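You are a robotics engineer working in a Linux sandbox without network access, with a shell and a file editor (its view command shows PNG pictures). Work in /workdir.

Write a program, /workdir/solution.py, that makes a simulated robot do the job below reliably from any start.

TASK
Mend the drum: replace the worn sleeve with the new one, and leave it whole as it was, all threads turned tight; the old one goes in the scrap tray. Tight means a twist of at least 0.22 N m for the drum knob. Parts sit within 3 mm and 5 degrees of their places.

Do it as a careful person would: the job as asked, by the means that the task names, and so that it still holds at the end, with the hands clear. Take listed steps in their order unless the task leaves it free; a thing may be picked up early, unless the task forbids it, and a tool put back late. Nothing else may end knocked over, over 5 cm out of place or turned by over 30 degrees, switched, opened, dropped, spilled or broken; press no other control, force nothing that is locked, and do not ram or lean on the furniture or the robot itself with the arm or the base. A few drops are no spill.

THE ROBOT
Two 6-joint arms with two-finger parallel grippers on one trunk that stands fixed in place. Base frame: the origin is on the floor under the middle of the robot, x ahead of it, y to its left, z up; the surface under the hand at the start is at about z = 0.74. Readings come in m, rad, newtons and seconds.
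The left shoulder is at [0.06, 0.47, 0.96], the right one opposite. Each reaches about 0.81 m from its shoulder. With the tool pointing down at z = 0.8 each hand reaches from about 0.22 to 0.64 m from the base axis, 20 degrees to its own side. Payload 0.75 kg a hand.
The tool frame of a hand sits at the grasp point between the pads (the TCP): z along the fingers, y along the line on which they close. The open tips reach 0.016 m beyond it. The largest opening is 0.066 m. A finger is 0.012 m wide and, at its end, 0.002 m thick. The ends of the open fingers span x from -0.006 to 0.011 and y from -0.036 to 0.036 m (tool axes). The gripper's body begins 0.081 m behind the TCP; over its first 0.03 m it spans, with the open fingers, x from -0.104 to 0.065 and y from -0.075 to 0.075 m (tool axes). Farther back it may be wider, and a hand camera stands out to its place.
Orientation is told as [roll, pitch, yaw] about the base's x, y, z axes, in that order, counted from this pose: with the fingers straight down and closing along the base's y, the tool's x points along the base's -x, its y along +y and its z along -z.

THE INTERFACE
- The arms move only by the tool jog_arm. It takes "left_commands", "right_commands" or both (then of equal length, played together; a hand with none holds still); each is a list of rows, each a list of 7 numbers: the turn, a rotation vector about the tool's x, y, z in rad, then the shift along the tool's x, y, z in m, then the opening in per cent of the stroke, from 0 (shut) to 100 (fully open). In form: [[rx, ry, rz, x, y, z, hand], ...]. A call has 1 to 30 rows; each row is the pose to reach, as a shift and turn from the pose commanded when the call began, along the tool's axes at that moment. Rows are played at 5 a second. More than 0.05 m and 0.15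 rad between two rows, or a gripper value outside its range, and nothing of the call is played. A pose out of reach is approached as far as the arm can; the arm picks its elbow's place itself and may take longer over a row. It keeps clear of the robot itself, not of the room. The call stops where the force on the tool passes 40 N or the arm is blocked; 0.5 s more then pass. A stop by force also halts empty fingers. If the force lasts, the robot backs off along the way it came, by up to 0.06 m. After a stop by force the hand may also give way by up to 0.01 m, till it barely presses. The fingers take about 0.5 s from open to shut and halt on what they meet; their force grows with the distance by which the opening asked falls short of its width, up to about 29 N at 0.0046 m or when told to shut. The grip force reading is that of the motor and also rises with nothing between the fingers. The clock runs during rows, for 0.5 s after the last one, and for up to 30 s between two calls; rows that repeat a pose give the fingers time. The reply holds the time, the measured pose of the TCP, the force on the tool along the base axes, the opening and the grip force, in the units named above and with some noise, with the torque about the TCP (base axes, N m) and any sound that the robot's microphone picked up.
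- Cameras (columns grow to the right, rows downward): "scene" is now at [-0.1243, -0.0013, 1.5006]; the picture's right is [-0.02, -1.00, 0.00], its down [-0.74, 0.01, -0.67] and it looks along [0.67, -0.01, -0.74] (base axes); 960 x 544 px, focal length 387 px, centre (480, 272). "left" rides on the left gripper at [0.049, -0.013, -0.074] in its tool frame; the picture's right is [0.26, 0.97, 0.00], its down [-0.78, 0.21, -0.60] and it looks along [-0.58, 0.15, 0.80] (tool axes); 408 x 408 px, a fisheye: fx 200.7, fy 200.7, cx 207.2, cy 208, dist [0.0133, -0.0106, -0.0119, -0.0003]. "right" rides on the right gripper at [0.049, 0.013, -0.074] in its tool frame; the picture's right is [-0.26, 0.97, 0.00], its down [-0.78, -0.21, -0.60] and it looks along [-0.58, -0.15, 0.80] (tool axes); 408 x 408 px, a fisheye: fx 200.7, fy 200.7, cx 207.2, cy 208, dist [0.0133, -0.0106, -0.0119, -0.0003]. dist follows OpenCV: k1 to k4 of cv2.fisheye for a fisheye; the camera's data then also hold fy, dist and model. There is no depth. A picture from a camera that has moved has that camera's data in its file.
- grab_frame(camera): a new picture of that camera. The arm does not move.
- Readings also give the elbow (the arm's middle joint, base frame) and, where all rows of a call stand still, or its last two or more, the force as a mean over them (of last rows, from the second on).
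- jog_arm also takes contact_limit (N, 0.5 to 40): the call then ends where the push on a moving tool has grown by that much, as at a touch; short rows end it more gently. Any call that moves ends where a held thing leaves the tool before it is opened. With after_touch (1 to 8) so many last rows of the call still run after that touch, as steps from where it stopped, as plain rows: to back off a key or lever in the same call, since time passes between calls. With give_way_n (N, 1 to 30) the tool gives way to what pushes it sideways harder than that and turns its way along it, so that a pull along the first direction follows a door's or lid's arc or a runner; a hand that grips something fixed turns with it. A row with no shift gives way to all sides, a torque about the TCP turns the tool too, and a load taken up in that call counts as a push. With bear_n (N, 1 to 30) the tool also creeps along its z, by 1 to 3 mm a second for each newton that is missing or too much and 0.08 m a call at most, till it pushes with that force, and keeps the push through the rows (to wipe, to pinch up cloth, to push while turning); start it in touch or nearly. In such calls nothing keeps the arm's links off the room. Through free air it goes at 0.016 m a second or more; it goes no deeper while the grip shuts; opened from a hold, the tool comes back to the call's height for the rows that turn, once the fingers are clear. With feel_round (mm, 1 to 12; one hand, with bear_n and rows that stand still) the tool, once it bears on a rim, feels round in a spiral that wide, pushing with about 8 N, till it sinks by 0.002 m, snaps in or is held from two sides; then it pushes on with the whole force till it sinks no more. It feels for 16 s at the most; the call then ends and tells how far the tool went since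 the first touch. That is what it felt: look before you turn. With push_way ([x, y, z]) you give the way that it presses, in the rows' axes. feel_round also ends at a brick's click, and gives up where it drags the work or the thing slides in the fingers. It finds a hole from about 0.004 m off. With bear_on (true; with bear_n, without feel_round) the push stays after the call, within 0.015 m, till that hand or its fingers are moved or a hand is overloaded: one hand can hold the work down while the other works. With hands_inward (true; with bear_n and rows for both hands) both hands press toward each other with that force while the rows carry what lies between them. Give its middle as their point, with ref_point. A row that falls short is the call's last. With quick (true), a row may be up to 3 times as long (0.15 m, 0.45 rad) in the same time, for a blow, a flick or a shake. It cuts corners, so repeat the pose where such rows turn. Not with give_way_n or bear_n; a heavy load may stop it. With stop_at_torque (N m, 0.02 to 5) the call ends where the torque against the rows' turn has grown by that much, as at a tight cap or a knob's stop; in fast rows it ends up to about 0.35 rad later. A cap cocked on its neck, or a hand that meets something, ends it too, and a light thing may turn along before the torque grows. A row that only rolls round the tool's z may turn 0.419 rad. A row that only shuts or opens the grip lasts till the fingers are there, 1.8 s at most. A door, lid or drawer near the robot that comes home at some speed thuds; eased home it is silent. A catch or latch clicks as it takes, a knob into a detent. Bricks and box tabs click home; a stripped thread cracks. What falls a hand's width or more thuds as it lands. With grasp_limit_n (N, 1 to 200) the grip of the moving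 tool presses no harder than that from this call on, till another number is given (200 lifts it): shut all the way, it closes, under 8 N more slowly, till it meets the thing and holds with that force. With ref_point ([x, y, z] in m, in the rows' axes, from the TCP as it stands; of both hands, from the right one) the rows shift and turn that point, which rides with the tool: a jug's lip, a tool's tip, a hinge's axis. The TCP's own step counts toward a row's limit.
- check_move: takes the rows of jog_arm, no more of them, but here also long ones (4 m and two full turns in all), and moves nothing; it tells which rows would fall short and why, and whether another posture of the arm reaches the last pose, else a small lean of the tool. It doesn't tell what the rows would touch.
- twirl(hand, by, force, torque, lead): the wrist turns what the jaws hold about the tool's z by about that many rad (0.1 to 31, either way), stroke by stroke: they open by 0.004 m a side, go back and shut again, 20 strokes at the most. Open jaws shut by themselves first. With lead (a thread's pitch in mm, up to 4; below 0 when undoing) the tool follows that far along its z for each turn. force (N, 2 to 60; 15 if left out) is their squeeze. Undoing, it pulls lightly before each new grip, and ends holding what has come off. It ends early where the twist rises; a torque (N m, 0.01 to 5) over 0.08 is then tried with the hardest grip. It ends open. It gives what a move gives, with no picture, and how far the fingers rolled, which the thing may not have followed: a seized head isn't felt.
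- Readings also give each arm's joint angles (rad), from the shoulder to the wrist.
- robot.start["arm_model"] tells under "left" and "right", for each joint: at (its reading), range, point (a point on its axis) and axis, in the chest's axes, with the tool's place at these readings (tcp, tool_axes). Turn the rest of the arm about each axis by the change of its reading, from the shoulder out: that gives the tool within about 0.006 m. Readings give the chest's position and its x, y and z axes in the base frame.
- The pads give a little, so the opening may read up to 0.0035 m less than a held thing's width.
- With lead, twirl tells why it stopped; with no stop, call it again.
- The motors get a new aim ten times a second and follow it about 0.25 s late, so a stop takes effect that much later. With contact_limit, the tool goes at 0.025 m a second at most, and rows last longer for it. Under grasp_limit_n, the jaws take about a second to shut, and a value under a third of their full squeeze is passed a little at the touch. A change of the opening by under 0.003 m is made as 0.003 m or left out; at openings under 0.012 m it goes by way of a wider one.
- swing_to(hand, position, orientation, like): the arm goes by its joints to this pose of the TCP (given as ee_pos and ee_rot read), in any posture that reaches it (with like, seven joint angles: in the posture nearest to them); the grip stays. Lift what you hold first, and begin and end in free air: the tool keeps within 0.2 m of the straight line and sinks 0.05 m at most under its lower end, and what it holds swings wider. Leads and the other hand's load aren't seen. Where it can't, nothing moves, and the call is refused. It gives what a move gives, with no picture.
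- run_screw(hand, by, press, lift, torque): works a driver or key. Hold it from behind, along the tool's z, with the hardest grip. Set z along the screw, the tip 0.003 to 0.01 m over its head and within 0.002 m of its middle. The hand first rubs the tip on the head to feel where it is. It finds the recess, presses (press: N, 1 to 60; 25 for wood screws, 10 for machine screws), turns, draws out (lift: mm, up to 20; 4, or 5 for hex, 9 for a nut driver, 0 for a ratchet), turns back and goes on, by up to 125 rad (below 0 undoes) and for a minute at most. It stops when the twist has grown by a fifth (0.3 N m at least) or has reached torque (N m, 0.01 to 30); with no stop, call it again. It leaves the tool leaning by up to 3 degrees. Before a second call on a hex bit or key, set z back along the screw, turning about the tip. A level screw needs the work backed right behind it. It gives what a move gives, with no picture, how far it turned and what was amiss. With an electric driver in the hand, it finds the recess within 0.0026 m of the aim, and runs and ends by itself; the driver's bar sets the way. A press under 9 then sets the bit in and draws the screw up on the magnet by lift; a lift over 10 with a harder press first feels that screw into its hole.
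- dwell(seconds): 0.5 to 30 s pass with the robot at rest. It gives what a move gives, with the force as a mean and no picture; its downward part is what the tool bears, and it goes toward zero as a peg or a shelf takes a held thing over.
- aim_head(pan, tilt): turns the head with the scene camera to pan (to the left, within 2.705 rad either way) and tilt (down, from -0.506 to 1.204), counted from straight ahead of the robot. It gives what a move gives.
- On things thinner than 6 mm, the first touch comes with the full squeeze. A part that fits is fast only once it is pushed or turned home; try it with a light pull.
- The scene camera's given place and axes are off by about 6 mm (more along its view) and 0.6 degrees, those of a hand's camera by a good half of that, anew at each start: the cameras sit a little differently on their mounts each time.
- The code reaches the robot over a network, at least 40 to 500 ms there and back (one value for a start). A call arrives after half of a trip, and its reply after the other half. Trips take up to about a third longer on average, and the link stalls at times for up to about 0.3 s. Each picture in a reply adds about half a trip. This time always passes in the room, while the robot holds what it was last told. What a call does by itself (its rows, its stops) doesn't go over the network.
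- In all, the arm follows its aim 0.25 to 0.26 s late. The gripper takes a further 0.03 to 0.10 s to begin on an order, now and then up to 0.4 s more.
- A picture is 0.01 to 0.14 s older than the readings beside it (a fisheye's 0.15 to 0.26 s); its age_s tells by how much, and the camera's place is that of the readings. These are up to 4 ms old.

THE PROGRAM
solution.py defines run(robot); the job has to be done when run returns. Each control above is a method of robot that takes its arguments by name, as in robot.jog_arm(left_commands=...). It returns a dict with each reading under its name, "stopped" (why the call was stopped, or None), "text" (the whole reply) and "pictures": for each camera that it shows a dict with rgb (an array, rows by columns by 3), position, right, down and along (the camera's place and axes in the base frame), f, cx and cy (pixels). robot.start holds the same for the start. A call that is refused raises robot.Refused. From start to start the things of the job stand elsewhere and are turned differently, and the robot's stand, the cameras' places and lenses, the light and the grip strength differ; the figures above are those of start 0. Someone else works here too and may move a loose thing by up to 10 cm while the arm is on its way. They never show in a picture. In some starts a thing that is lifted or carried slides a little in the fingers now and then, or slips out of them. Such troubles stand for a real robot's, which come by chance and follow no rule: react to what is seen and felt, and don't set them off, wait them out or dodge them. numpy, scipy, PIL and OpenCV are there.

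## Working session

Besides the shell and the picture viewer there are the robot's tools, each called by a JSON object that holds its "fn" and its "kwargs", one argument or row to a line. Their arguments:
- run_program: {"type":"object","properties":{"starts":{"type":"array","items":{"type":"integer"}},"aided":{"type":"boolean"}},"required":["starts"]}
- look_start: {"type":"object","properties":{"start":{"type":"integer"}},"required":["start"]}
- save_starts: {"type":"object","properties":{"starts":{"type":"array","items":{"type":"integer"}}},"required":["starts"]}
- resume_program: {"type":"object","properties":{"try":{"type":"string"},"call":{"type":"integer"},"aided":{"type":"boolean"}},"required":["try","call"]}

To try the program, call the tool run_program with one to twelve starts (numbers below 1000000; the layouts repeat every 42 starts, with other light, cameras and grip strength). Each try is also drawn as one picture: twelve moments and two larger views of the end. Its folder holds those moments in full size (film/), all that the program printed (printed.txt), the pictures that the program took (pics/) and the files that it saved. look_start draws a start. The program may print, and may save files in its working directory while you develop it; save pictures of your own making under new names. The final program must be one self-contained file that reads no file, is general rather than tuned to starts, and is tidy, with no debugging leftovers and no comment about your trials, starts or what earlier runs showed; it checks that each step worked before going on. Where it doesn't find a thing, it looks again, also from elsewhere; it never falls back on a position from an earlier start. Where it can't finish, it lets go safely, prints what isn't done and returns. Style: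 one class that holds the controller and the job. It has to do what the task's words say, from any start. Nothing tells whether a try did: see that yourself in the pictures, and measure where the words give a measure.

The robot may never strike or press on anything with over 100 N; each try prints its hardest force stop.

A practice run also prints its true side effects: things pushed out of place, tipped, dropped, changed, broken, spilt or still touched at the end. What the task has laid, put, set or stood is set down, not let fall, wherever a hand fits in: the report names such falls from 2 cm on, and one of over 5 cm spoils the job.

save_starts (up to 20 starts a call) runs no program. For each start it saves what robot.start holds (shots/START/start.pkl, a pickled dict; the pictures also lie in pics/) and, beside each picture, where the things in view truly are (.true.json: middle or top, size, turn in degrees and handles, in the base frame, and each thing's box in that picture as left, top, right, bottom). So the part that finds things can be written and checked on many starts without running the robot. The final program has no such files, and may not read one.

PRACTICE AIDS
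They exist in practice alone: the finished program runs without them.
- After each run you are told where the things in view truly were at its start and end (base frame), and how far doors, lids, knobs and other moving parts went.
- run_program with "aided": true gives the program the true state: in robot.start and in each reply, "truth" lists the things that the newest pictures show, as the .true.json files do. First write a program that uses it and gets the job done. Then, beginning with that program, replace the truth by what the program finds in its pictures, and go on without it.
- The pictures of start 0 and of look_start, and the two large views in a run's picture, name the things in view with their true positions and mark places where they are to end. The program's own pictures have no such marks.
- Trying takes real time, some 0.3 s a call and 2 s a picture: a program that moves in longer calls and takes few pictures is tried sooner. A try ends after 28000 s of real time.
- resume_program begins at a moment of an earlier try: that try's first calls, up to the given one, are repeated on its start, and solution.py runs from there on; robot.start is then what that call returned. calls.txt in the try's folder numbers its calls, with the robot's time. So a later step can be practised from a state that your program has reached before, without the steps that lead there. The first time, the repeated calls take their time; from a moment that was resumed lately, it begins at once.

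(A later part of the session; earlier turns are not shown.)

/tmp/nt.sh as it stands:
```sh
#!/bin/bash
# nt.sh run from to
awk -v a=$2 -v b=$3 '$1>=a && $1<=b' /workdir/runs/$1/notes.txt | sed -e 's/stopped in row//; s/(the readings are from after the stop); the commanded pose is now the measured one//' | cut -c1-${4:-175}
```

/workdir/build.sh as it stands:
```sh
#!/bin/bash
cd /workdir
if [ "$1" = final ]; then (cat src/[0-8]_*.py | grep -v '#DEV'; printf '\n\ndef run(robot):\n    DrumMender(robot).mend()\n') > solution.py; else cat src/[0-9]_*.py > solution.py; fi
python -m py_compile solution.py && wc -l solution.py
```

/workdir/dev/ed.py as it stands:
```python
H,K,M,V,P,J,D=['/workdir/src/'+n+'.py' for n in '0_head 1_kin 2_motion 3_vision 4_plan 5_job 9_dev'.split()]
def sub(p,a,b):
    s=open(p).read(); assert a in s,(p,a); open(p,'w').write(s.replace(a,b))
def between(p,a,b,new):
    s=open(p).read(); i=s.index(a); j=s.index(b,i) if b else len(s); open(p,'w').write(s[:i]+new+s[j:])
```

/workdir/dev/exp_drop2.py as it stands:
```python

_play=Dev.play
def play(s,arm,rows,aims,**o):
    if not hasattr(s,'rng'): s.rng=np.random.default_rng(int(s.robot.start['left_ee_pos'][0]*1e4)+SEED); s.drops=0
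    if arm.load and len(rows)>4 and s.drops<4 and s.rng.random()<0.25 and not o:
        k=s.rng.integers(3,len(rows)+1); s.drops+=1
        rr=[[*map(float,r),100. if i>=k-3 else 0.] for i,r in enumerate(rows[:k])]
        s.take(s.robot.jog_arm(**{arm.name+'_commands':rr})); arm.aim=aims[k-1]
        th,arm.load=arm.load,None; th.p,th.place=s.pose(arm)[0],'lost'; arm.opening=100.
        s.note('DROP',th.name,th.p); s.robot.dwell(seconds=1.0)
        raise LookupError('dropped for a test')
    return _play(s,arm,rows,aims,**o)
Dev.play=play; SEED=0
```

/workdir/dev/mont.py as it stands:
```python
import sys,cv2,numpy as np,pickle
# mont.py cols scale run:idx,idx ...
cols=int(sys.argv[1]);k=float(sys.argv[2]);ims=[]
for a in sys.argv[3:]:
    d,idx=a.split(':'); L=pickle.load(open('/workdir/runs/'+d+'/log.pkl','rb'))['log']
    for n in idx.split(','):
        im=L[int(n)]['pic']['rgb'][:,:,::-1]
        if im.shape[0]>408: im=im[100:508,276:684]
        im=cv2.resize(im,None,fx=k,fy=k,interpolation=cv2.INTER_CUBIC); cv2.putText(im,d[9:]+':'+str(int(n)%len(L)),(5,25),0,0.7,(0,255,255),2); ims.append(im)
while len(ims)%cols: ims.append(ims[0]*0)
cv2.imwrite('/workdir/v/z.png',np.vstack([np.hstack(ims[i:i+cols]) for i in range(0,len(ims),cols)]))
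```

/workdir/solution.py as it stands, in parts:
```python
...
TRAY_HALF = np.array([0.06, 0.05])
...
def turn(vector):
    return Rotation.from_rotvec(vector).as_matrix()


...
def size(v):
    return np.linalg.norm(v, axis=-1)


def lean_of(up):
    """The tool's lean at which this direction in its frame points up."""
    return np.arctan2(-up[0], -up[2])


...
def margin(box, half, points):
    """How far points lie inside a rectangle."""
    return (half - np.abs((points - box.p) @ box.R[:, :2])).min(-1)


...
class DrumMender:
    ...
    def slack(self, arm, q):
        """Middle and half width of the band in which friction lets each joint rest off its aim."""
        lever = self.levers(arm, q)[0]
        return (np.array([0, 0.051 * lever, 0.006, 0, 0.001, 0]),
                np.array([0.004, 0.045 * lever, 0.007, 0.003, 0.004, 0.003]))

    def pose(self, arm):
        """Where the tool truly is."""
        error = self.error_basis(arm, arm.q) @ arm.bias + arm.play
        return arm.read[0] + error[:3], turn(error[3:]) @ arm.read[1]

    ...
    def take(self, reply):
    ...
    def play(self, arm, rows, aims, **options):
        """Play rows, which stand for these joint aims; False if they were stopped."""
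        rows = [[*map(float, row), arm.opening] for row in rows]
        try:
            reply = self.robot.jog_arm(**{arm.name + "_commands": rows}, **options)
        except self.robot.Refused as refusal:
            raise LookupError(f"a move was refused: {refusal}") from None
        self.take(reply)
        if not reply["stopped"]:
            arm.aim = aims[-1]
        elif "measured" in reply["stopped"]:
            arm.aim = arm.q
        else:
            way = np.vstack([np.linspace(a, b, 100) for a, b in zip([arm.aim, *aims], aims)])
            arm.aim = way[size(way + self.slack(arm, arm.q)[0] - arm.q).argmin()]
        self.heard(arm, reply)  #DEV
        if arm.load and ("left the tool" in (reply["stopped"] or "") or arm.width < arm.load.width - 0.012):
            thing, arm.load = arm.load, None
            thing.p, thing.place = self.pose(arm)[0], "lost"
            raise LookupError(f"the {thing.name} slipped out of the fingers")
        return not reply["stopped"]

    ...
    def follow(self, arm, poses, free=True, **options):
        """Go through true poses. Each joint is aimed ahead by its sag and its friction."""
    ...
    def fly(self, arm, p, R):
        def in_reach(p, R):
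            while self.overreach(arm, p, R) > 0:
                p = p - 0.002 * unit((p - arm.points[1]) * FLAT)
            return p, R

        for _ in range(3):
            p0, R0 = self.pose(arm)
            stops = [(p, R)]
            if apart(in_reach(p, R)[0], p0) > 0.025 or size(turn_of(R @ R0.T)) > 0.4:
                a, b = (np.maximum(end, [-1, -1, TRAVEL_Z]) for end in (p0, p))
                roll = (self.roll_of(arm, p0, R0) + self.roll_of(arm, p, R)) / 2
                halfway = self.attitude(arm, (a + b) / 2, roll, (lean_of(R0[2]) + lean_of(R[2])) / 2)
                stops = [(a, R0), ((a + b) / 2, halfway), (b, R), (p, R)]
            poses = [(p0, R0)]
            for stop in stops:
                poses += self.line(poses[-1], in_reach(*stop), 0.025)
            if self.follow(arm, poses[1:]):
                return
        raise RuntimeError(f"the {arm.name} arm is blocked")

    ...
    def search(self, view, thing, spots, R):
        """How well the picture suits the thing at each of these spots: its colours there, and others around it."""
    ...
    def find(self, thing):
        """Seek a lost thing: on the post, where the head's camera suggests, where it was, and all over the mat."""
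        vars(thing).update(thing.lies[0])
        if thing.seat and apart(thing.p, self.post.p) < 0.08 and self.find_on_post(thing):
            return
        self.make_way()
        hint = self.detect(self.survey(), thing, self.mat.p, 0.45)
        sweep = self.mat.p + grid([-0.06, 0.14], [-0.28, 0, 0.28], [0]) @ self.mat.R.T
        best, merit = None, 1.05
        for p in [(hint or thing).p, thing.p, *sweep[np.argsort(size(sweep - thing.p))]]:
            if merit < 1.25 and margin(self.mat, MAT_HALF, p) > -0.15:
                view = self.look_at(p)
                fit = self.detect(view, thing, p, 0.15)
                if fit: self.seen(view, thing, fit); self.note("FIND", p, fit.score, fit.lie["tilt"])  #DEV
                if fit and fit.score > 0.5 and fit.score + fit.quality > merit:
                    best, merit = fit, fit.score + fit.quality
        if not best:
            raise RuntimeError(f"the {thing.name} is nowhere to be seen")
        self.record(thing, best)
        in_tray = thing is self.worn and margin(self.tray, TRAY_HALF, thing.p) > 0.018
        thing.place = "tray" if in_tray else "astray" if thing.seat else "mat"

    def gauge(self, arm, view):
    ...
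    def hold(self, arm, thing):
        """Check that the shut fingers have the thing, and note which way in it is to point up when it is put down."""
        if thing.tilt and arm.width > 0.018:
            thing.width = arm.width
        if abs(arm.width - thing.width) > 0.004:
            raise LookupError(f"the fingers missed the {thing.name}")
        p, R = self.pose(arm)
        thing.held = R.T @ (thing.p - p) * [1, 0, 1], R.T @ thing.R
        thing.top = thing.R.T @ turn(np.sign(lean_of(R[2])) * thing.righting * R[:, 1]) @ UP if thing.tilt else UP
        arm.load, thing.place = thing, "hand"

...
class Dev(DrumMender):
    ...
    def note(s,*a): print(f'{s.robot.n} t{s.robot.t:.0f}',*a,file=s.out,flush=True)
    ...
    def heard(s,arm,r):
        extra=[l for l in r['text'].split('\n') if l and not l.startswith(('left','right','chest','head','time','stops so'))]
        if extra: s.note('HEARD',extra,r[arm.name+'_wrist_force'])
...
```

View /workdir/v/z.png

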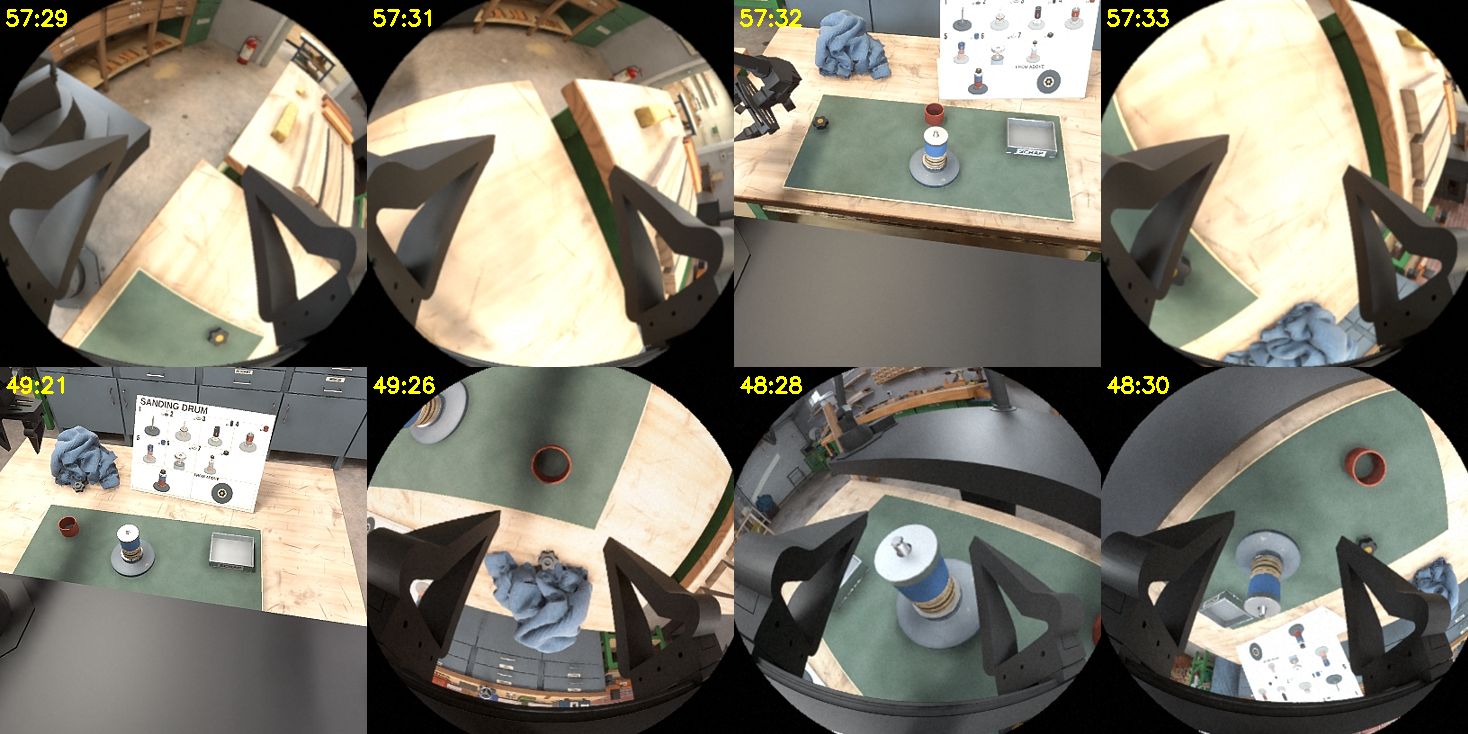

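```bash
cd /workdir && cat > /tmp/e4.py <<'EOF'
exec(open('dev/ed.py').read())
sub(J,"turn(np.sign(lean_of(R[2])) * thing.righting * R[:, 1])","turn(-np.sign(lean_of(R[2])) * thing.righting * R[:, 1])")
sub(M,'''        self.heard(arm, reply)  #DEV
''','''        if np.abs(arm.aim - arm.q).max() > 0.15:
            self.note("RESYNC", arm.aim - arm.q)  #DEV
            arm.aim = arm.q - self.slack(arm, arm.q)[0]
        self.heard(arm, reply)  #DEV
''')
sub(M,'''            if self.follow(arm, poses[1:]):
                return
''','''            if self.follow(arm, poses[1:]) and size(self.pose(arm)[0] - poses[-1][0]) < 0.03:
                return
            self.note("REFLY", self.pose(arm)[0] - poses[-1][0])  #DEV
''')
sub(P,'''        in_tray = thing is self.worn and margin(self.tray, TRAY_HALF, thing.p) > 0.018
        thing.place = "tray" if in_tray else "astray" if thing.seat else "mat"
''','''        thing.place = "astray" if thing.seat else "mat"
''')
E='/workdir/dev/exp_drop2.py'
sub(E,"s.take(s.robot.jog_arm(**{arm.name+'_commands':rr})); arm.aim=aims[k-1]","r=s.robot.jog_arm(**{arm.name+'_commands':rr}); s.take(r); s.heard(arm,r); arm.aim=arm.q if r['stopped'] else aims[k-1]")
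sub(E,"SEED=0","SEED=1")
sub(E,"s.rng.random()<0.25","s.rng.random()<0.2")
EOF
python /tmp/e4.py; ./build.sh; cat dev/exp_drop2.py >> solution.py; python -m py_compile solution.py; grep -h -A3 "DROP" runs/024_*/notes.txt | grep -E "DROP|TRUTH" | python -c "
import sys,re
n=None
for l in sys.stdin:
    if 'DROP' in l: n=re.search(r'DROP ([a-z ]+) (\[.*)',l); 
    elif n: print(n[1],n[2],'->',re.search(n[1]+r' (\[[^;]*);',l)[1]); n=None
"
```

```text
1348 solution.py
knob [ 0.348 -0.211  0.918] -> [0.348, -0.211, 0.761] 106.0 0
blue sleeve [ 0.395 -0.067  0.891] -> [0.394, -0.076, 0.839] -141.0 0
blue sleeve [ 0.397 -0.07   0.926] -> [0.395, -0.084, 0.872] -143.0 22
worn sleeve [ 0.473 -0.261  0.82 ] -> [0.47, -0.266, 0.773] -164.0 0
flange [0.359 0.198 0.939] -> [0.328, 0.189, 0.755] 66.0 0
flange [0.307 0.221 0.94 ] -> [0.315, 0.219, 0.755] 114.0 0
new sleeve [0.424 0.146 0.849] -> [0.425, 0.151, 0.801] -26.0 0
flange [0.389 0.175 0.938] -> [0.344, 0.22, 0.755] 134.0 0
knob [0.33  0.231 0.941] -> [0.293, 0.247, 0.761] -114.0 180
knob [0.428 0.279 0.876] -> [0.436, 0.297, 0.761] 74.0 0
knob [0.316 0.267 0.89 ] -> [0.325, 0.261, 0.761] 80.0 0
flange [0.368 0.139 0.889] -> [0.361, 0.126, 0.864] -129.0 0
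knob [0.346 0.295 0.941] -> [0.56, 0.461, 0.757] -69.0 159
knob [0.286 0.236 0.939] -> [0.283, 0.218, 0.761] -139.0 0
knob [0.284 0.238 0.939] -> [0.284, 0.218, 0.761] -137.0 0
new sleeve [0.352 0.171 0.938] -> [0.352, 0.228, 0.769] 26.0 0
new sleeve [0.361 0.214 0.939] -> [0.354, 0.23, 0.769] 25.0 0
knob [0.351 0.412 0.894] -> [0.35, 0.404, 0.761] 113.0 0
worn sleeve [0.287 0.066 0.799] -> [0.285, 0.067, 0.769] -170.0 0
worn sleeve [ 0.432 -0.037  0.832] -> [0.425, -0.044, 0.773] -178.0 0
new sleeve [0.35  0.358 0.94 ] -> [0.399, 0.43, 0.775] -63.0 90
blue sleeve [0.481 0.336 0.825] -> [0.484, 0.33, 0.769] -91.0 0
blue sleeve [0.481 0.334 0.784] -> [0.484, 0.329, 0.769] -92.0 0
worn sleeve [0.379 0.214 0.908] -> [0.384, 0.209, 0.801] -113.0 0
worn sleeve [0.38  0.214 0.859] -> [0.385, 0.209, 0.801] -113.0 0
knob [0.413 0.119 0.942] -> [0.363, 0.377, 0.761] 78.0 180
knob [0.429 0.347 0.837] -> [0.509, 0.37, 0.761] -53.0 0
```

{"fn": "run_program", "kwargs": {
  "starts": [55,57,58,59,60,61,63,64],
  "aided": true
}}

```text
start 55: the program ran to its end; ended at 755 s after 587 calls; force stops 0; side effects: none; picture: runs/025_start55/film.png
truly, at the start (base frame, m): drum setting post middle [0.32, 0.268, 0.816], turned -147.0 degrees; wide steel flange middle [0.32, 0.268, 0.779], turned -147.0 degrees; new sleeve middle [0.381, 0.489, 0.769], turned -94.0 degrees; blue fine sleeve middle [0.32, 0.268, 0.839], turned -147.0 degrees; thick alloy flange middle [0.32, 0.268, 0.864], turned -147.0 degrees; drum knob middle [0.32, 0.268, 0.88], turned -147.0 degrees; worn sleeve middle [0.32, 0.268, 0.801], turned -147.0 degrees; scrap tray top [0.43, -0.038, 0.754], turned -88.0 degrees; sanding drum parts board middle [0.359, 0.209, 0.745],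 turned -88.0 degrees
truly, at the end (base frame, m): drum setting post middle [0.324, 0.265, 0.816], turned -147.0 degrees; wide steel flange middle [0.324, 0.265, 0.779], turned -146.0 degrees; new sleeve middle [0.323, 0.265, 0.801], turned -139.0 degrees; blue fine sleeve middle [0.323, 0.265, 0.839], turned -147.0 degrees; thick alloy flange middle [0.323, 0.265, 0.863], turned -144.0 degrees; drum knob middle [0.324, 0.265, 0.88], turned 90.0 degrees; worn sleeve middle [0.429, -0.04, 0.773], turned 173.0 degrees; scrap tray top [0.43, -0.039, 0.754], turned -88.0 degrees; sanding drum parts board middle [0.361, 0.208, 0.745], turned -88.0 degrees; blue work t-shirt middle [0.662, 0.48, 0.784], its own corners (two of the hem, then the upper outer ends) [[0.568, 0.472, 0.743], [0.672, 0.498, 0.742], [0.581, 0.351, 0.752], [0.593, 0.539, 0.741]], the middle of its top edge [0.772, 0.448, 0.745], 12% lying open
TROUBLE 113 LookupError('dropped for a test')
TROUBLE 165 LookupError('dropped for a test')
TROUBLE 185 LookupError('dropped for a test')
TROUBLE 208 LookupError('dropped for a test')
The drum is mended, and the worn sleeve is in the scrap tray.

start 57: the program ran to its end; ended at 847 s after 661 calls; force stops 0; side effects: drum worn was dropped, not set down; picture: runs/025_start57/film.png
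truly, at the start (base frame, m): drum setting post middle [0.413, 0.06, 0.816], turned -70.0 degrees; wide steel flange middle [0.413, 0.06, 0.779], turned -70.0 degrees; new sleeve middle [0.576, 0.078, 0.769], turned -40.0 degrees; blue fine sleeve middle [0.413, 0.06, 0.839], turned -70.0 degrees; thick alloy flange middle [0.413, 0.06, 0.864], turned -70.0 degrees; drum knob middle [0.413, 0.06, 0.88], turned -70.0 degrees; worn sleeve middle [0.413, 0.06, 0.801], turned -70.0 degrees; scrap tray top [0.532, -0.176, 0.754], turned -90.0 degrees; sanding drum parts board middle [0.471, 0.073, 0.745], turned -90.0 degrees; scrap tray middle [0.532, -0.176, 0.764], turned -90.0 degrees
truly, at the end (base frame, m): drum setting post middle [0.415, 0.056, 0.816], turned -70.0 degrees; wide steel flange middle [0.415, 0.057, 0.779], turned -72.0 degrees; new sleeve middle [0.415, 0.057, 0.801], turned -152.0 degrees; blue fine sleeve middle [0.415, 0.057, 0.839], turned -111.0 degrees; thick alloy flange middle [0.415, 0.057, 0.863], turned -94.0 degrees; drum knob middle [0.415, 0.056, 0.88], turned 46.0 degrees; worn sleeve middle [0.531, -0.179, 0.773], turned -10.0 degrees; scrap tray top [0.532, -0.176, 0.754], turned -90.0 degrees
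TROUBLE 138 LookupError('dropped for a test')
TROUBLE 161 LookupError('dropped for a test')
TROUBLE 187 LookupError('dropped for a test')
TROUBLE 292 LookupError('dropped for a test')
The drum is mended, and the worn sleeve is in the scrap tray.

start 58: the program ran to its end; ended at 826 s after 622 calls; force stops 0; side effects: none; picture: runs/025_start58/film.png
truly, at the start (base frame, m): drum setting post middle [0.388, 0.088, 0.816], turned -108.0 degrees; wide steel flange middle [0.388, 0.088, 0.779], turned -108.0 degrees; new sleeve middle [0.552, 0.07, 0.769], turned -57.0 degrees; blue fine sleeve middle [0.388, 0.088, 0.839], turned -108.0 degrees; thick alloy flange middle [0.388, 0.088, 0.864], turned -108.0 degrees; drum knob middle [0.388, 0.088, 0.88], turned -108.0 degrees; worn sleeve middle [0.388, 0.088, 0.801], turned -108.0 degrees; scrap tray top [0.483, -0.184, 0.754], turned -91.0 degrees; sanding drum parts board middle [0.428, 0.067, 0.745], turned -91.0 degrees; scrap tray middle [0.483, -0.184, 0.764], turned -91.0 degrees
truly, at the end (base frame, m): drum setting post middle [0.391, 0.085, 0.816], turned -108.0 degrees; wide steel flange middle [0.391, 0.085, 0.779], turned -108.0 degrees; new sleeve middle [0.39, 0.084, 0.801], turned -103.0 degrees; blue fine sleeve middle [0.39, 0.085, 0.839], turned -103.0 degrees; thick alloy flange middle [0.391, 0.085, 0.863], turned -104.0 degrees; drum knob middle [0.391, 0.085, 0.88], turned -22.0 degrees; worn sleeve middle [0.481, -0.184, 0.773], turned -141.0 degrees; scrap tray top [0.483, -0.184, 0.754], turned -91.0 degrees
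TROUBLE 144 LookupError('the flange slipped out of the fingers')
TROUBLE 165 LookupError('dropped for a test')
TROUBLE 272 LookupError('dropped for a test')
TROUBLE 330 LookupError('dropped for a test')
TROUBLE 400 LookupError('dropped for a test')
The drum is mended, and the worn sleeve is in the scrap tray.

start 59: the program ran to its end; ended at 262 s after 143 calls; force stops 0; side effects: drum knob on the floor; picture: runs/025_start59/film.png
truly, at the start (base frame, m): drum setting post middle [0.412, 0.284, 0.816], turned -95.0 degrees; wide steel flange middle [0.412, 0.284, 0.779], turned -95.0 degrees; new sleeve middle [0.446, 0.147, 0.769], turned 108.0 degrees; blue fine sleeve middle [0.412, 0.284, 0.839], turned -95.0 degrees; thick alloy flange middle [0.412, 0.284, 0.864], turned -95.0 degrees; drum knob middle [0.412, 0.284, 0.88], turned -95.0 degrees; worn sleeve middle [0.412, 0.284, 0.801], turned -95.0 degrees; scrap tray top [0.495, -0.034, 0.754], turned -93.0 degrees; sanding drum parts board middle [0.449, 0.219, 0.745], turned -93.0 degrees
truly, at the end (base frame, m): drum setting post middle [0.414, 0.283, 0.816], turned -95.0 degrees; wide steel flange middle [0.414, 0.282, 0.779], turned -95.0 degrees; new sleeve middle [0.446, 0.147, 0.769], turned 108.0 degrees; blue fine sleeve middle [0.415, 0.282, 0.839], turned -95.0 degrees; thick alloy flange middle [0.414, 0.282, 0.864], turned -95.0 degrees; worn sleeve middle [0.415, 0.282, 0.801], turned -95.0 degrees; scrap tray top [0.495, -0.034, 0.754], turned -93.0 degrees; sanding drum parts board middle [0.449, 0.219, 0.745], turned -93.0 degrees
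TROUBLE 108 LookupError('dropped for a test')
Stopped, as the knob is nowhere to be seen. Not done: undo the knob; put the knob aside; take the flange off; take the blue sleeve off; put the worn sleeve in the tray; fit the new sleeve; put the blue sleeve back; put the flange back; screw the knob tight.
TROUBLE 141 RuntimeError('the knob is nowhere to be seen')

start 60: the program ran to its end; ended at 812 s after 599 calls; force stops 0; side effects: none; picture: runs/025_start60/film.png
truly, at the start (base frame, m): drum setting post middle [0.399, 0.05, 0.816], turned -137.0 degrees; wide steel flange middle [0.399, 0.05, 0.779], turned -137.0 degrees; new sleeve middle [0.327, 0.238, 0.769], turned -34.0 degrees; blue fine sleeve middle [0.399, 0.05, 0.839], turned -137.0 degrees; thick alloy flange middle [0.399, 0.05, 0.864], turned -137.0 degrees; drum knob middle [0.399, 0.05, 0.88], turned -137.0 degrees; worn sleeve middle [0.399, 0.05, 0.801], turned -137.0 degrees; scrap tray top [0.45, -0.141, 0.754], turned -90.0 degrees; sanding drum parts board middle [0.391, 0.109, 0.745], turned -90.0 degrees; scrap tray middle [0.45, -0.141, 0.764], turned -90.0 degrees
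truly, at the end (base frame, m): drum setting post middle [0.401, 0.047, 0.816], turned -138.0 degrees; wide steel flange middle [0.401, 0.048, 0.779], turned -137.0 degrees; new sleeve middle [0.401, 0.047, 0.801], turned -41.0 degrees; blue fine sleeve middle [0.401, 0.047, 0.839], turned 153.0 degrees; thick alloy flange middle [0.401, 0.047, 0.863], turned -168.0 degrees; drum knob middle [0.401, 0.047, 0.88], turned -15.0 degrees; worn sleeve middle [0.45, -0.142, 0.773], turned -177.0 degrees; scrap tray top [0.45, -0.141, 0.754], turned -90.0 degrees
TROUBLE 112 LookupError('dropped for a test')
TROUBLE 161 LookupError('dropped for a test')
TROUBLE 181 LookupError('dropped for a test')
TROUBLE 201 LookupError('dropped for a test')
TROUBLE 395 LookupError('the flange slipped out of the fingers')
The drum is mended, and the worn sleeve is in the scrap tray.

start 61: the program ran to its end; ended at 948 s after 680 calls; force stops 0; side effects: none; picture: runs/025_start61/film.png
truly, at the start (base frame, m): drum setting post middle [0.321, 0.095, 0.816], turned -108.0 degrees; wide steel flange middle [0.321, 0.095, 0.779], turned -108.0 degrees; new sleeve middle [0.425, 0.316, 0.769], turned -44.0 degrees; blue fine sleeve middle [0.321, 0.095, 0.839], turned -108.0 degrees; thick alloy flange middle [0.321, 0.095, 0.864], turned -108.0 degrees; drum knob middle [0.321, 0.095, 0.88], turned -108.0 degrees; worn sleeve middle [0.321, 0.095, 0.801], turned -108.0 degrees; scrap tray top [0.394, -0.065, 0.754], turned -88.0 degrees; scrap tray middle [0.394, -0.065, 0.764], turned -88.0 degrees; sanding drum parts board middle [0.326, 0.183, 0.745], turned -88.0 degrees; sanding drum leaflet middle [0.639, 0.004, 0.873], turned -93.0 degrees
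truly, at the end (base frame, m): drum setting post middle [0.324, 0.09, 0.816], turned -109.0 degrees; wide steel flange middle [0.324, 0.09, 0.779], turned -110.0 degrees; new sleeve middle [0.325, 0.09, 0.801], turned -93.0 degrees; blue fine sleeve middle [0.325, 0.091, 0.839], turned -111.0 degrees; thick alloy flange middle [0.324, 0.09, 0.863], turned 136.0 degrees; drum knob middle [0.324, 0.09, 0.88], turned -46.0 degrees; worn sleeve middle [0.393, -0.067, 0.773], turned -125.0 degrees; scrap tray top [0.394, -0.065, 0.754], turned -88.0 degrees; sanding drum parts board middle [0.327, 0.182, 0.745], turned -88.0 degrees
TROUBLE 201 LookupError('dropped for a test')
TROUBLE 281 LookupError('dropped for a test')
TROUBLE 372 LookupError('dropped for a test')
TROUBLE 457 LookupError('dropped for a test')
The drum is mended, and the worn sleeve is in the scrap tray.

start 63: the program ran to its end; ended at 863 s after 689 calls; force stops 0; side effects: none; picture: runs/025_start63/film.png
truly, at the start (base frame, m): drum setting post middle [0.397, 0.144, 0.816], turned -44.0 degrees; wide steel flange middle [0.397, 0.144, 0.779], turned -44.0 degrees; new sleeve middle [0.541, 0.208, 0.769], turned 0.0 degrees; blue fine sleeve middle [0.397, 0.144, 0.839], turned -44.0 degrees; thick alloy flange middle [0.397, 0.144, 0.864], turned -44.0 degrees; drum knob middle [0.397, 0.144, 0.88], turned -44.0 degrees; worn sleeve middle [0.397, 0.144, 0.801], turned -44.0 degrees; scrap tray top [0.53, -0.129, 0.754], turned -89.0 degrees; sanding drum parts board middle [0.466, 0.12, 0.745], turned -89.0 degrees; scrap tray middle [0.53, -0.129, 0.764], turned -89.0 degrees
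truly, at the end (base frame, m): drum setting post middle [0.402, 0.14, 0.816], turned -45.0 degrees; wide steel flange middle [0.402, 0.14, 0.779], turned -42.0 degrees; new sleeve middle [0.402, 0.14, 0.801], turned -12.0 degrees; blue fine sleeve middle [0.402, 0.14, 0.839], turned -56.0 degrees; thick alloy flange middle [0.402, 0.14, 0.863], turned -44.0 degrees; drum knob middle [0.402, 0.14, 0.88], turned 36.0 degrees; worn sleeve middle [0.53, -0.131, 0.773], turned -81.0 degrees; scrap tray top [0.53, -0.13, 0.754], turned -89.0 degrees
TROUBLE 112 LookupError('dropped for a test')
TROUBLE 163 LookupError('the flange slipped out of the fingers')
TROUBLE 213 LookupError('dropped for a test')
TROUBLE 267 LookupError('dropped for a test')
TROUBLE 295 LookupError('dropped for a test')
The drum is mended, and the worn sleeve is in the scrap tray.

start 64: the program ran to its end; ended at 723 s after 603 calls; force stops 0; side effects: none; picture: runs/025_start64/film.png
truly, at the start (base frame, m): drum setting post middle [0.381, 0.131, 0.816], turned -34.0 degrees; wide steel flange middle [0.381, 0.131, 0.779], turned -34.0 degrees; new sleeve middle [0.55, 0.266, 0.769], turned 96.0 degrees; blue fine sleeve middle [0.381, 0.131, 0.839], turned -34.0 degrees; thick alloy flange middle [0.381, 0.131, 0.864], turned -34.0 degrees; drum knob middle [0.381, 0.131, 0.88], turned -34.0 degrees; worn sleeve middle [0.381, 0.131, 0.801], turned -34.0 degrees; scrap tray top [0.506, -0.143, 0.754], turned -87.0 degrees; scrap tray middle [0.506, -0.143, 0.764], turned -87.0 degrees; sanding drum parts board middle [0.435, 0.104, 0.745], turned -87.0 degrees; sanding drum leaflet middle [0.753, -0.037, 0.873], turned -88.0 degrees
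truly, at the end (base frame, m): drum setting post middle [0.385, 0.128, 0.816], turned -35.0 degrees; wide steel flange middle [0.384, 0.128, 0.779], turned -35.0 degrees; new sleeve middle [0.385, 0.128, 0.801], turned 74.0 degrees; blue fine sleeve middle [0.385, 0.128, 0.839], turned -34.0 degrees; thick alloy flange middle [0.385, 0.128, 0.863], turned -31.0 degrees; drum knob middle [0.385, 0.128, 0.88], turned -85.0 degrees; worn sleeve middle [0.505, -0.144, 0.773], turned -52.0 degrees; scrap tray top [0.506, -0.144, 0.754], turned -87.0 degrees
TROUBLE 148 LookupError('dropped for a test')
TROUBLE 168 LookupError('dropped for a test')
TROUBLE 188 LookupError('dropped for a test')
TROUBLE 208 LookupError('dropped for a test')
The drum is mended, and the worn sleeve is in the scrap tray.
```

```bash
cd /workdir && /tmp/nt.sh 025_start57 284 335 165; for a in "58 138 156" "60 388 402" "63 157 172"; do set -- $a; echo == $1; /tmp/nt.sh 025_start$1 $2 $3 165 | grep -v "TROUBLE\|TRUTH\| post \["; done; grep -h "RESYNC\|REFLY" runs/025_*/notes.txt; grep -h -A3 "DROP" runs/025_*/notes.txt | grep -E "DROP|TRUTH" | python -c "
import sys,re
n=None
for l in sys.stdin:
    if 'DROP' in l: n=re.search(r'DROP ([a-z ]+) (\[.*)',l); 
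    elif n:
        t=re.search(n[1]+r' (\[[^;]*);',l)[1]
        if not t.endswith(' 0') or n[1]=='knob': print(n[1],n[2],'->',t)
        n=None
"
```

```text
285 t374   pic64 m0.17 worn sleeve [365.1 -71.  767.9] q0.94 true [0.351, -0.065, 0.769] -77.0 0
287 t376 gripped worn sleeve [366.4 -70.9 777.4] [ 0.  -0.1] roll -0.297 w 0.0497 Fz 4.0 Tz -0.03
290 t379   pic65 m0.22 worn sleeve [367.9 -68.7 792.1] q0.92 true [0.354, -0.063, 0.793] -77.0 1 held [ 0.6 -0.3  9.8] [-0.  -0.3]
291 t383 HEARD ['heard: thud'] [0.4, 1.5, 5.2]
291 t383 DROP worn sleeve [ 0.542 -0.17   0.875]
292 t385 TROUBLE LookupError('dropped for a test') ['attempt', 'bring', 'set_down', 'hover', 'travel', 'fly', 'follow', 'send', 'play']
293 t385 TRUTH post [0.413, 0.059, 0.816] -70.0 0; scrap tray [0.532, -0.176, 0.764] -90.0 0; knob [0.388, 0.195, 0.761] -160.0 0; flange [0.468, 0.215, 0.755] -79.0
300 t398   pic67 m0.42 worn sleeve [ 565.4 -183.8  771. ] q0.80 true [0.548, -0.179, 0.773] -79.0 0
300 t398 FIND [ 0.569 -0.184  0.772] 0.7568045258522034 0.0
302 t400 PLAN worn sleeve tray right 0.0 None
305 t406   pic69 m0.37 worn sleeve [ 564.2 -183.6  772.5] q0.87 true [0.548, -0.179, 0.773] -79.0 0
308 t409   pic70 m0.07 worn sleeve [ 564.  -183.8  772.7] q0.83 true [0.548, -0.179, 0.773] -79.0 0
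312 t414   pic71 m0.00 worn sleeve [ 564.3 -183.9  773.3] q0.87 true [0.548, -0.179, 0.773] -79.0 0
314 t417 gripped worn sleeve [ 567.3 -185.   785.3] [0.  0.2] roll -1.195 w 0.0494 Fz 2.7 Tz -0.05
317 t419   pic72 m0.04 worn sleeve [ 568.  -182.4  798.8] q0.85 true [0.552, -0.177, 0.799] -79.0 1 held [ 2.7 -0.4 12.5] [ 0.4 -0.2]
320 t426   pic73 m0.13 worn sleeve [ 538.1 -171.6  860.7] q0.85 true [0.522, -0.167, 0.861] -8.0 1 held [ 2.5 -0.4 12.8] [ 0.4 -0.1]
320 t426   pic73 m0.13 scrap tray [ 557.4 -187.   774.5] q0.56 true [0.532, -0.176, 0.764] -90.0 0
323 t431   pic74 m0.08 worn sleeve [ 558.1 -189.5  866.3] q0.82 true [0.542, -0.186, 0.866] 15.0 0 held [ 2.5 -0.4 12.9] [ 0.3 -0.1]
323 t431   pic74 m0.08 scrap tray [ 547.6 -180.9  765.3] q0.79 true [0.532, -0.176, 0.764] -90.0 0
326 t437   pic75 m0.06 worn sleeve [ 551.8 -179.1  861.4] q0.88 true [0.535, -0.175, 0.862] -9.0 0 held [ 2.5 -0.4 12.7] [ 0.3 -0.1]
326 t437   pic75 m0.06 scrap tray [ 547.4 -180.7  764.8] q0.79 true [0.532, -0.176, 0.764] -90.0 0
328 t441 down [ 550.  -181.9  785.3] [ 0.2 -0.3] roll -0.003 w 0.0494 Fz 7.5 Tz -0.04 load-post [ 123.2 -236.5  772.6]
332 t445   pic76 m0.00 worn sleeve [ 547.  -183.5  772.7] q0.81 true [0.531, -0.179, 0.773] -10.0 0
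335 t448 PLAN new sleeve post left 0.45 [0.456 0.31  0.769]
== 58
140 t203 gripped flange [398.9  83.4 876.1] [-0.1  0.1] roll 0.001 w 0.053 Fz 9.3 Tz -0.01
143 t206   pic25 m0.58 flange [398.2  85.1 900.1] q0.95 true [0.391, 0.087, 0.899] -108.0 0 held [ 1.9  0.  12.2] [ 0.7 -0.1]
144 t208 HEARD [' 4 (left hand): the held thing left the tool; the commanded pose is now the measured one'] [-15.2, 17.4, -4.9]
149 t214   pic26 m0.43 flange [398.   85.1 863.9] q0.94 true [0.39, 0.087, 0.864] -108.0 0
149 t214 ONPOST flange 0.0017730630474703662 0.00036917817347969714 0.9375
151 t216 PLAN flange mat left 0.0 [0.457 0.207 0.755]
== 60
389 t537   pic90 m0.23 flange [305.  161.1 754.5] q1.00 true [0.31, 0.153, 0.755] -162.0 0
391 t540 gripped flange [306.5 159.2 766.6] [ 0.1 -0.1] roll -0.447 w 0.0528 Fz 6.0 Tz -0.02
394 t543   pic91 m0.25 flange [306.5 160.9 773.9] q1.00 true [0.312, 0.153, 0.775] -163.0 0 held [ 2.3  0.1 12.4] [ 0.9 -0.6]
395 t545 HEARD [' 5 (left hand): the held thing left the tool; the commanded pose is now the measured one'] [-3.0, 3.6, -2.1]
== 63
162 t231 gripped flange [403.1 145.9 875. ] [-0.1 -0.1] roll -0.000 w 0.053 Fz 7.6 Tz -0.01
163 t234 HEARD [' 6 (left hand): the held thing left the tool; the commanded pose is now the measured one'] [2.6, -2.6, 1.4]
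168 t239   pic33 m0.41 flange [401.7 146.4 864. ] q0.97 true [0.398, 0.143, 0.864] -43.0 0
168 t239 ONPOST flange 0.0008504827134909604 0.00014153188097762074 0.96875
170 t240 PLAN flange mat left 0.0 [0.446 0.305 0.755]
knob [0.34  0.351 0.941] -> [0.308, 0.504, 0.761] -71.0 0
knob [0.412 0.296 0.94 ] -> [-0.736, 0.047, 0.012] -64.0 2
knob [0.404 0.2   0.939] -> [0.407, 0.176, 0.761] 155.0 0
flange [0.319 0.096 0.925] -> [0.338, 0.157, 0.764] 91.0 159
knob [0.304 0.14  0.94 ] -> [0.27, 0.203, 0.761] -69.0 180
knob [0.368 0.284 0.868] -> [0.366, 0.281, 0.761] -136.0 0
blue sleeve [0.389 0.342 0.94 ] -> [0.423, 0.255, 0.776] -112.0 90
```

```bash
cd /workdir && grep -n "flange" runs/025_start61/notes.txt | grep -v TRUTH | cut -c1-130 | sed -n '1,60p' | grep -E "pic|DROP" | tail -22; grep -h "wind\|crack" runs/025_start6[13]/notes.txt | cut -c1-170
```

```text
44:149 t215   pic26 m0.24 flange [319.3  98.8 902. ] q0.80 true [0.323, 0.093, 0.901] -108.0 0 held [ 2.8 -0.1 11.5] [-0.1 -0.2]
45:152 t221   pic27 m0.32 flange [356.8 251.3 774.7] q0.97 true [0.361, 0.245, 0.775] -89.0 1 held [ 2.6  0.1 12. ] [ 0.3 -0.8]
47:157 t227   pic28 m0.39 flange [356.  250.8 754.1] q0.95 true [0.36, 0.245, 0.755] -88.0 0
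135:358 t504   pic79 m0.51 flange [355.7 251.8 754.6] q0.98 true [0.36, 0.245, 0.755] -88.0 0
136:361 t507   pic80 m0.49 flange [355.5 251.8 754.2] q1.00 true [0.36, 0.245, 0.755] -88.0 0
137:365 t510   pic81 m0.49 flange [355.4 252.2 754.4] q0.94 true [0.36, 0.245, 0.755] -88.0 0
139:370 t516   pic82 m0.40 flange [357.7 251.8 774.9] q0.95 true [0.363, 0.245, 0.776] -88.0 0 held [ 2.5  0.1 12.3] [-0.1 -1.1]
140:371 t520 DROP flange [0.319 0.096 0.925]
144:376 t526   pic83 m0.26 flange [320.5  99.7 883.9] q0.16 true [0.338, 0.157, 0.764] 91.0 159
146:382 t536   pic85 m0.37 flange [335.9 161.2 759.5] q0.78 true [0.338, 0.157, 0.764] 91.0 159
149:387 t544   pic87 m0.16 flange [333.5 163.8 765.7] q0.92 true [0.338, 0.157, 0.764] 91.0 159
150:390 t547   pic88 m0.15 flange [333.3 163.9 765.5] q0.92 true [0.338, 0.157, 0.764] 91.0 159
151:394 t551   pic89 m0.10 flange [333.3 164.3 763.1] q0.39 true [0.338, 0.157, 0.764] 91.0 159
153:399 t557   pic90 m0.14 flange [333.5 164.8 786.7] q0.53 true [0.338, 0.157, 0.785] 92.0 159 held [ 1.9 -0.9 10.9] [-1.3 -1.4]
154:402 t563   pic91 m0.27 flange [319.4  97.1 896.5] q0.89 true [0.323, 0.091, 0.896] 135.0 175 held [ 0.4 -0.1 13.3] [ 3.1 -2.5]
156:405 t565   pic92 m0.18 flange [319.   99.1 891.3] q0.97 true [0.323, 0.093, 0.891] 136.0 179 held [ 0.2  0.  13.6] [ 4.1 -2.6]
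173:427 t594   pic93 m0.15 flange [318.8  98.7 876.1] q0.97 true [0.322, 0.093, 0.876] 136.0 179 held [ 0.3  0.  13.3] [ 4.6 -2.3]
181:438 t609   pic94 m0.26 flange [318.3  98.9 864.5] q0.86 true [0.322, 0.093, 0.864] 137.0 180
36 t55 crack [316.6 100.2 893.2] [ 0.3 -0.6] roll -1.822 w 0.0354 Fz 22.7 Tz -0.09
46 t70 crack [317.3  99.2 893.7] [ 0.8 -0.5] roll -1.459 w 0.0354 Fz 21.7 Tz -0.03
675 t937 wind [0.   0.09 0.21 0.37 0.62 0.73] [320.7  95.7 889. ] [ 0.2 -1. ] roll -0.918 w 0.0354 Fz 10.7 Tz 0.73
35 t50 crack [400.4 147.5 890.8] [ 0.8 -0.3] roll -1.961 w 0.0352 Fz 16.6 Tz -0.07
45 t64 crack [400.7 147.2 891.4] [ 0.8 -0.6] roll -1.458 w 0.0352 Fz 18.6 Tz -0.06
54 t78 crack [400.4 146.8 894. ] [ 0.4 -0.4] roll -1.450 w 0.0352 Fz 19.9 Tz -0.03
684 t854 wind [0.   0.24 0.37 0.63 0.71] [405.1 144.7 888.3] [ 0.8 -1.2] roll -0.742 w 0.0355 Fz 9.8 Tz 0.71
```

```bash
cd /workdir && python dev/mont.py 3 1.1 025_start61:80,88,92; grep -B1 -A22 "DROP knob \[0.304" runs/025_*/notes.txt | cut -d- -f2- | grep -v "TRUTH\|TROUBLE" | cut -c1-165;  grep -A20 "DROP blue sleeve \[0.389" runs/025_*/notes.txt | cut -d- -f2- | grep -v "TRUTH\|TROUBLE" | cut -c1-165
```

```text
456 t630 HEARD ['heard: thud'] [-8.4, 12.2, -4.2]
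runs/025_start61/notes.txt:456 t630 DROP knob [0.304 0.14  0.94 ]
461 t636   pic100 m0.19 post [318.5  98.3 759.9] q0.78 true [0.322, 0.093, 0.816] -108.0 0
461 t636   pic100 m0.19 knob [322.5 101.4 896.4] q0.22 true [0.27, 0.203, 0.761] -69.0 180
461 t636 ONPOST knob 0.007535820088982792 0.005002414930989439 0.2222222222222222
467 t648   pic102 m0.36 knob [266.7 206.8 754.3] q0.60 true [0.27, 0.203, 0.761] -69.0 180
467 t648 FIND [0.266 0.21  0.756] 0.8033411502838135 3.141592653589793
469 t652 PLAN knob post left -0.3 [0.357 0.232 0.77 ]
472 t658   pic104 m0.37 knob [264.9 208.5 758.3] q0.54 true [0.27, 0.203, 0.761] -69.0 180
475 t662   pic105 m0.33 knob [264.5 208.7 756.5] q0.60 true [0.27, 0.203, 0.761] -69.0 180
479 t670 gripped knob [267.2 209.5 769.3] [-15.8  -6.7] roll 1.288 w 0.0409 Fz 3.6 Tz -0.07
482 t672   pic106 m0.29 knob [267.4 209.1 771.5] q0.51 true [0.272, 0.202, 0.78] -69.0 180 held [-3.7  0.9 16.1] [-16.8   0.1]
486 t684   pic107 m0.29 knob [356.  230.5 786.5] q0.50 true [0.362, 0.234, 0.787] 170.0 103 held [-3.7  1.2 17.4] [-16.7  -0.2]
487 t685 down [359.6 248.7 775. ] [ -7.1 -49.2] roll -1.088 w 0.0409 Fz 15.9 Tz 0.06 load-post [ 39.7 133.4 769.6]
491 t689   pic108 m0.29 knob [364.  270.1 760.5] q0.82 true [0.369, 0.264, 0.761] 170.0 0
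493 t693 PLAN knob post left 0.0 None
497 t702   pic110 m0.46 knob [364.3 271.1 761.5] q0.99 true [0.369, 0.264, 0.761] 170.0 0
500 t707   pic111 m0.44 knob [364.4 271.3 760.5] q0.98 true [0.369, 0.264, 0.761] 170.0 0
504 t713   pic112 m0.40 knob [364.5 271.2 760.1] q0.98 true [0.369, 0.264, 0.761] 170.0 0
506 t717 gripped knob [365.  270.7 771.3] [ 0.1 -0. ] roll 0.409 w 0.0354 Fz 4.9 Tz -0.02
509 t720   pic113 m0.28 knob [365.4 272.5 779.8] q0.85 true [0.37, 0.265, 0.781] 170.0 0 held [ 0.4  0.3 11.4] [-0.3 -0.3]
512 t726   pic114 m0.25 knob [313.5 100.9 903.3] q0.92 true [0.317, 0.095, 0.904] 124.0 1 held [ 0.1  0.3 11.9] [-0.   0.4]
runs/025_start63/notes.txt:212 t289 DROP blue sleeve [0.389 0.342 0.94 ]
220 t299   pic47 m0.48 blue sleeve [428.8 258.6 773.8] q0.68 true [0.423, 0.255, 0.776] -112.0 90
220 t299 FIND [0.432 0.26  0.775] 0.9486867785453796 1.5707963267948966
222 t301 PLAN blue sleeve mat left -0.3 [0.529 0.086 0.781]
225 t304   pic49 m0.65 blue sleeve [426.5 259.8 773.8] q0.71 true [0.423, 0.255, 0.776] -112.0 90
228 t307   pic50 m0.68 blue sleeve [427.1 259.7 774.8] q0.66 true [0.423, 0.255, 0.776] -112.0 90
232 t313 gripped blue sleeve [428.9 260.1 780.1] [-15.9   6.4] roll 0.131 w 0.049 Fz 4.6 Tz 0.05
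235 t315   pic51 m0.58 blue sleeve [426.8 260.8 793.3] q0.66 true [0.423, 0.256, 0.794] -117.0 91 held [-0.4 -0.   5.3] [-54.9  -1.2]
239 t323   pic52 m0.16 blue sleeve [526.4  86.1 798.7] q0.62 true [0.522, 0.083, 0.798] -59.0 41 held [-0.5 -0.   5.4] [-54.9  -0.9]
240 t324 down [527.8  89.3 785.2] [ 20.  -23.8] roll -0.153 w 0.049 Fz 8.7 Tz -0.05 load-post [128.5 -60.4 780.9]
244 t328   pic53 m0.26 blue sleeve [517.6 102.5 768.6] q0.86 true [0.513, 0.099, 0.769] -58.0 0
246 t330 PLAN blue sleeve mat left 0.15 [0.386 0.364 0.769]
249 t335   pic55 m0.53 blue sleeve [517.4 103.5 768.8] q0.95 true [0.513, 0.099, 0.769] -58.0 0
252 t338   pic56 m0.36 blue sleeve [517.1 103.3 768.6] q0.81 true [0.513, 0.099, 0.769] -58.0 0
256 t342   pic57 m0.25 blue sleeve [517.  103.5 769.1] q0.85 true [0.513, 0.099, 0.769] -58.0 0
262 t348 gripped blue sleeve [519.6 104.1 781.6] [ 6.6 -5.4] roll 0.000 w 0.0495 Fz 3.5 Tz 0.02
265 t351   pic58 m0.24 blue sleeve [520.1 104.1 791. ] q0.77 true [0.516, 0.1, 0.791] -58.0 0 held [ 2.6  0.3 11.5] [-8.5  0.2]
266 t353 HEARD ['heard: thud'] [22.8, -18.6, 2.3]
266 t353 DROP blue sleeve [0.502 0.132 0.944]
```

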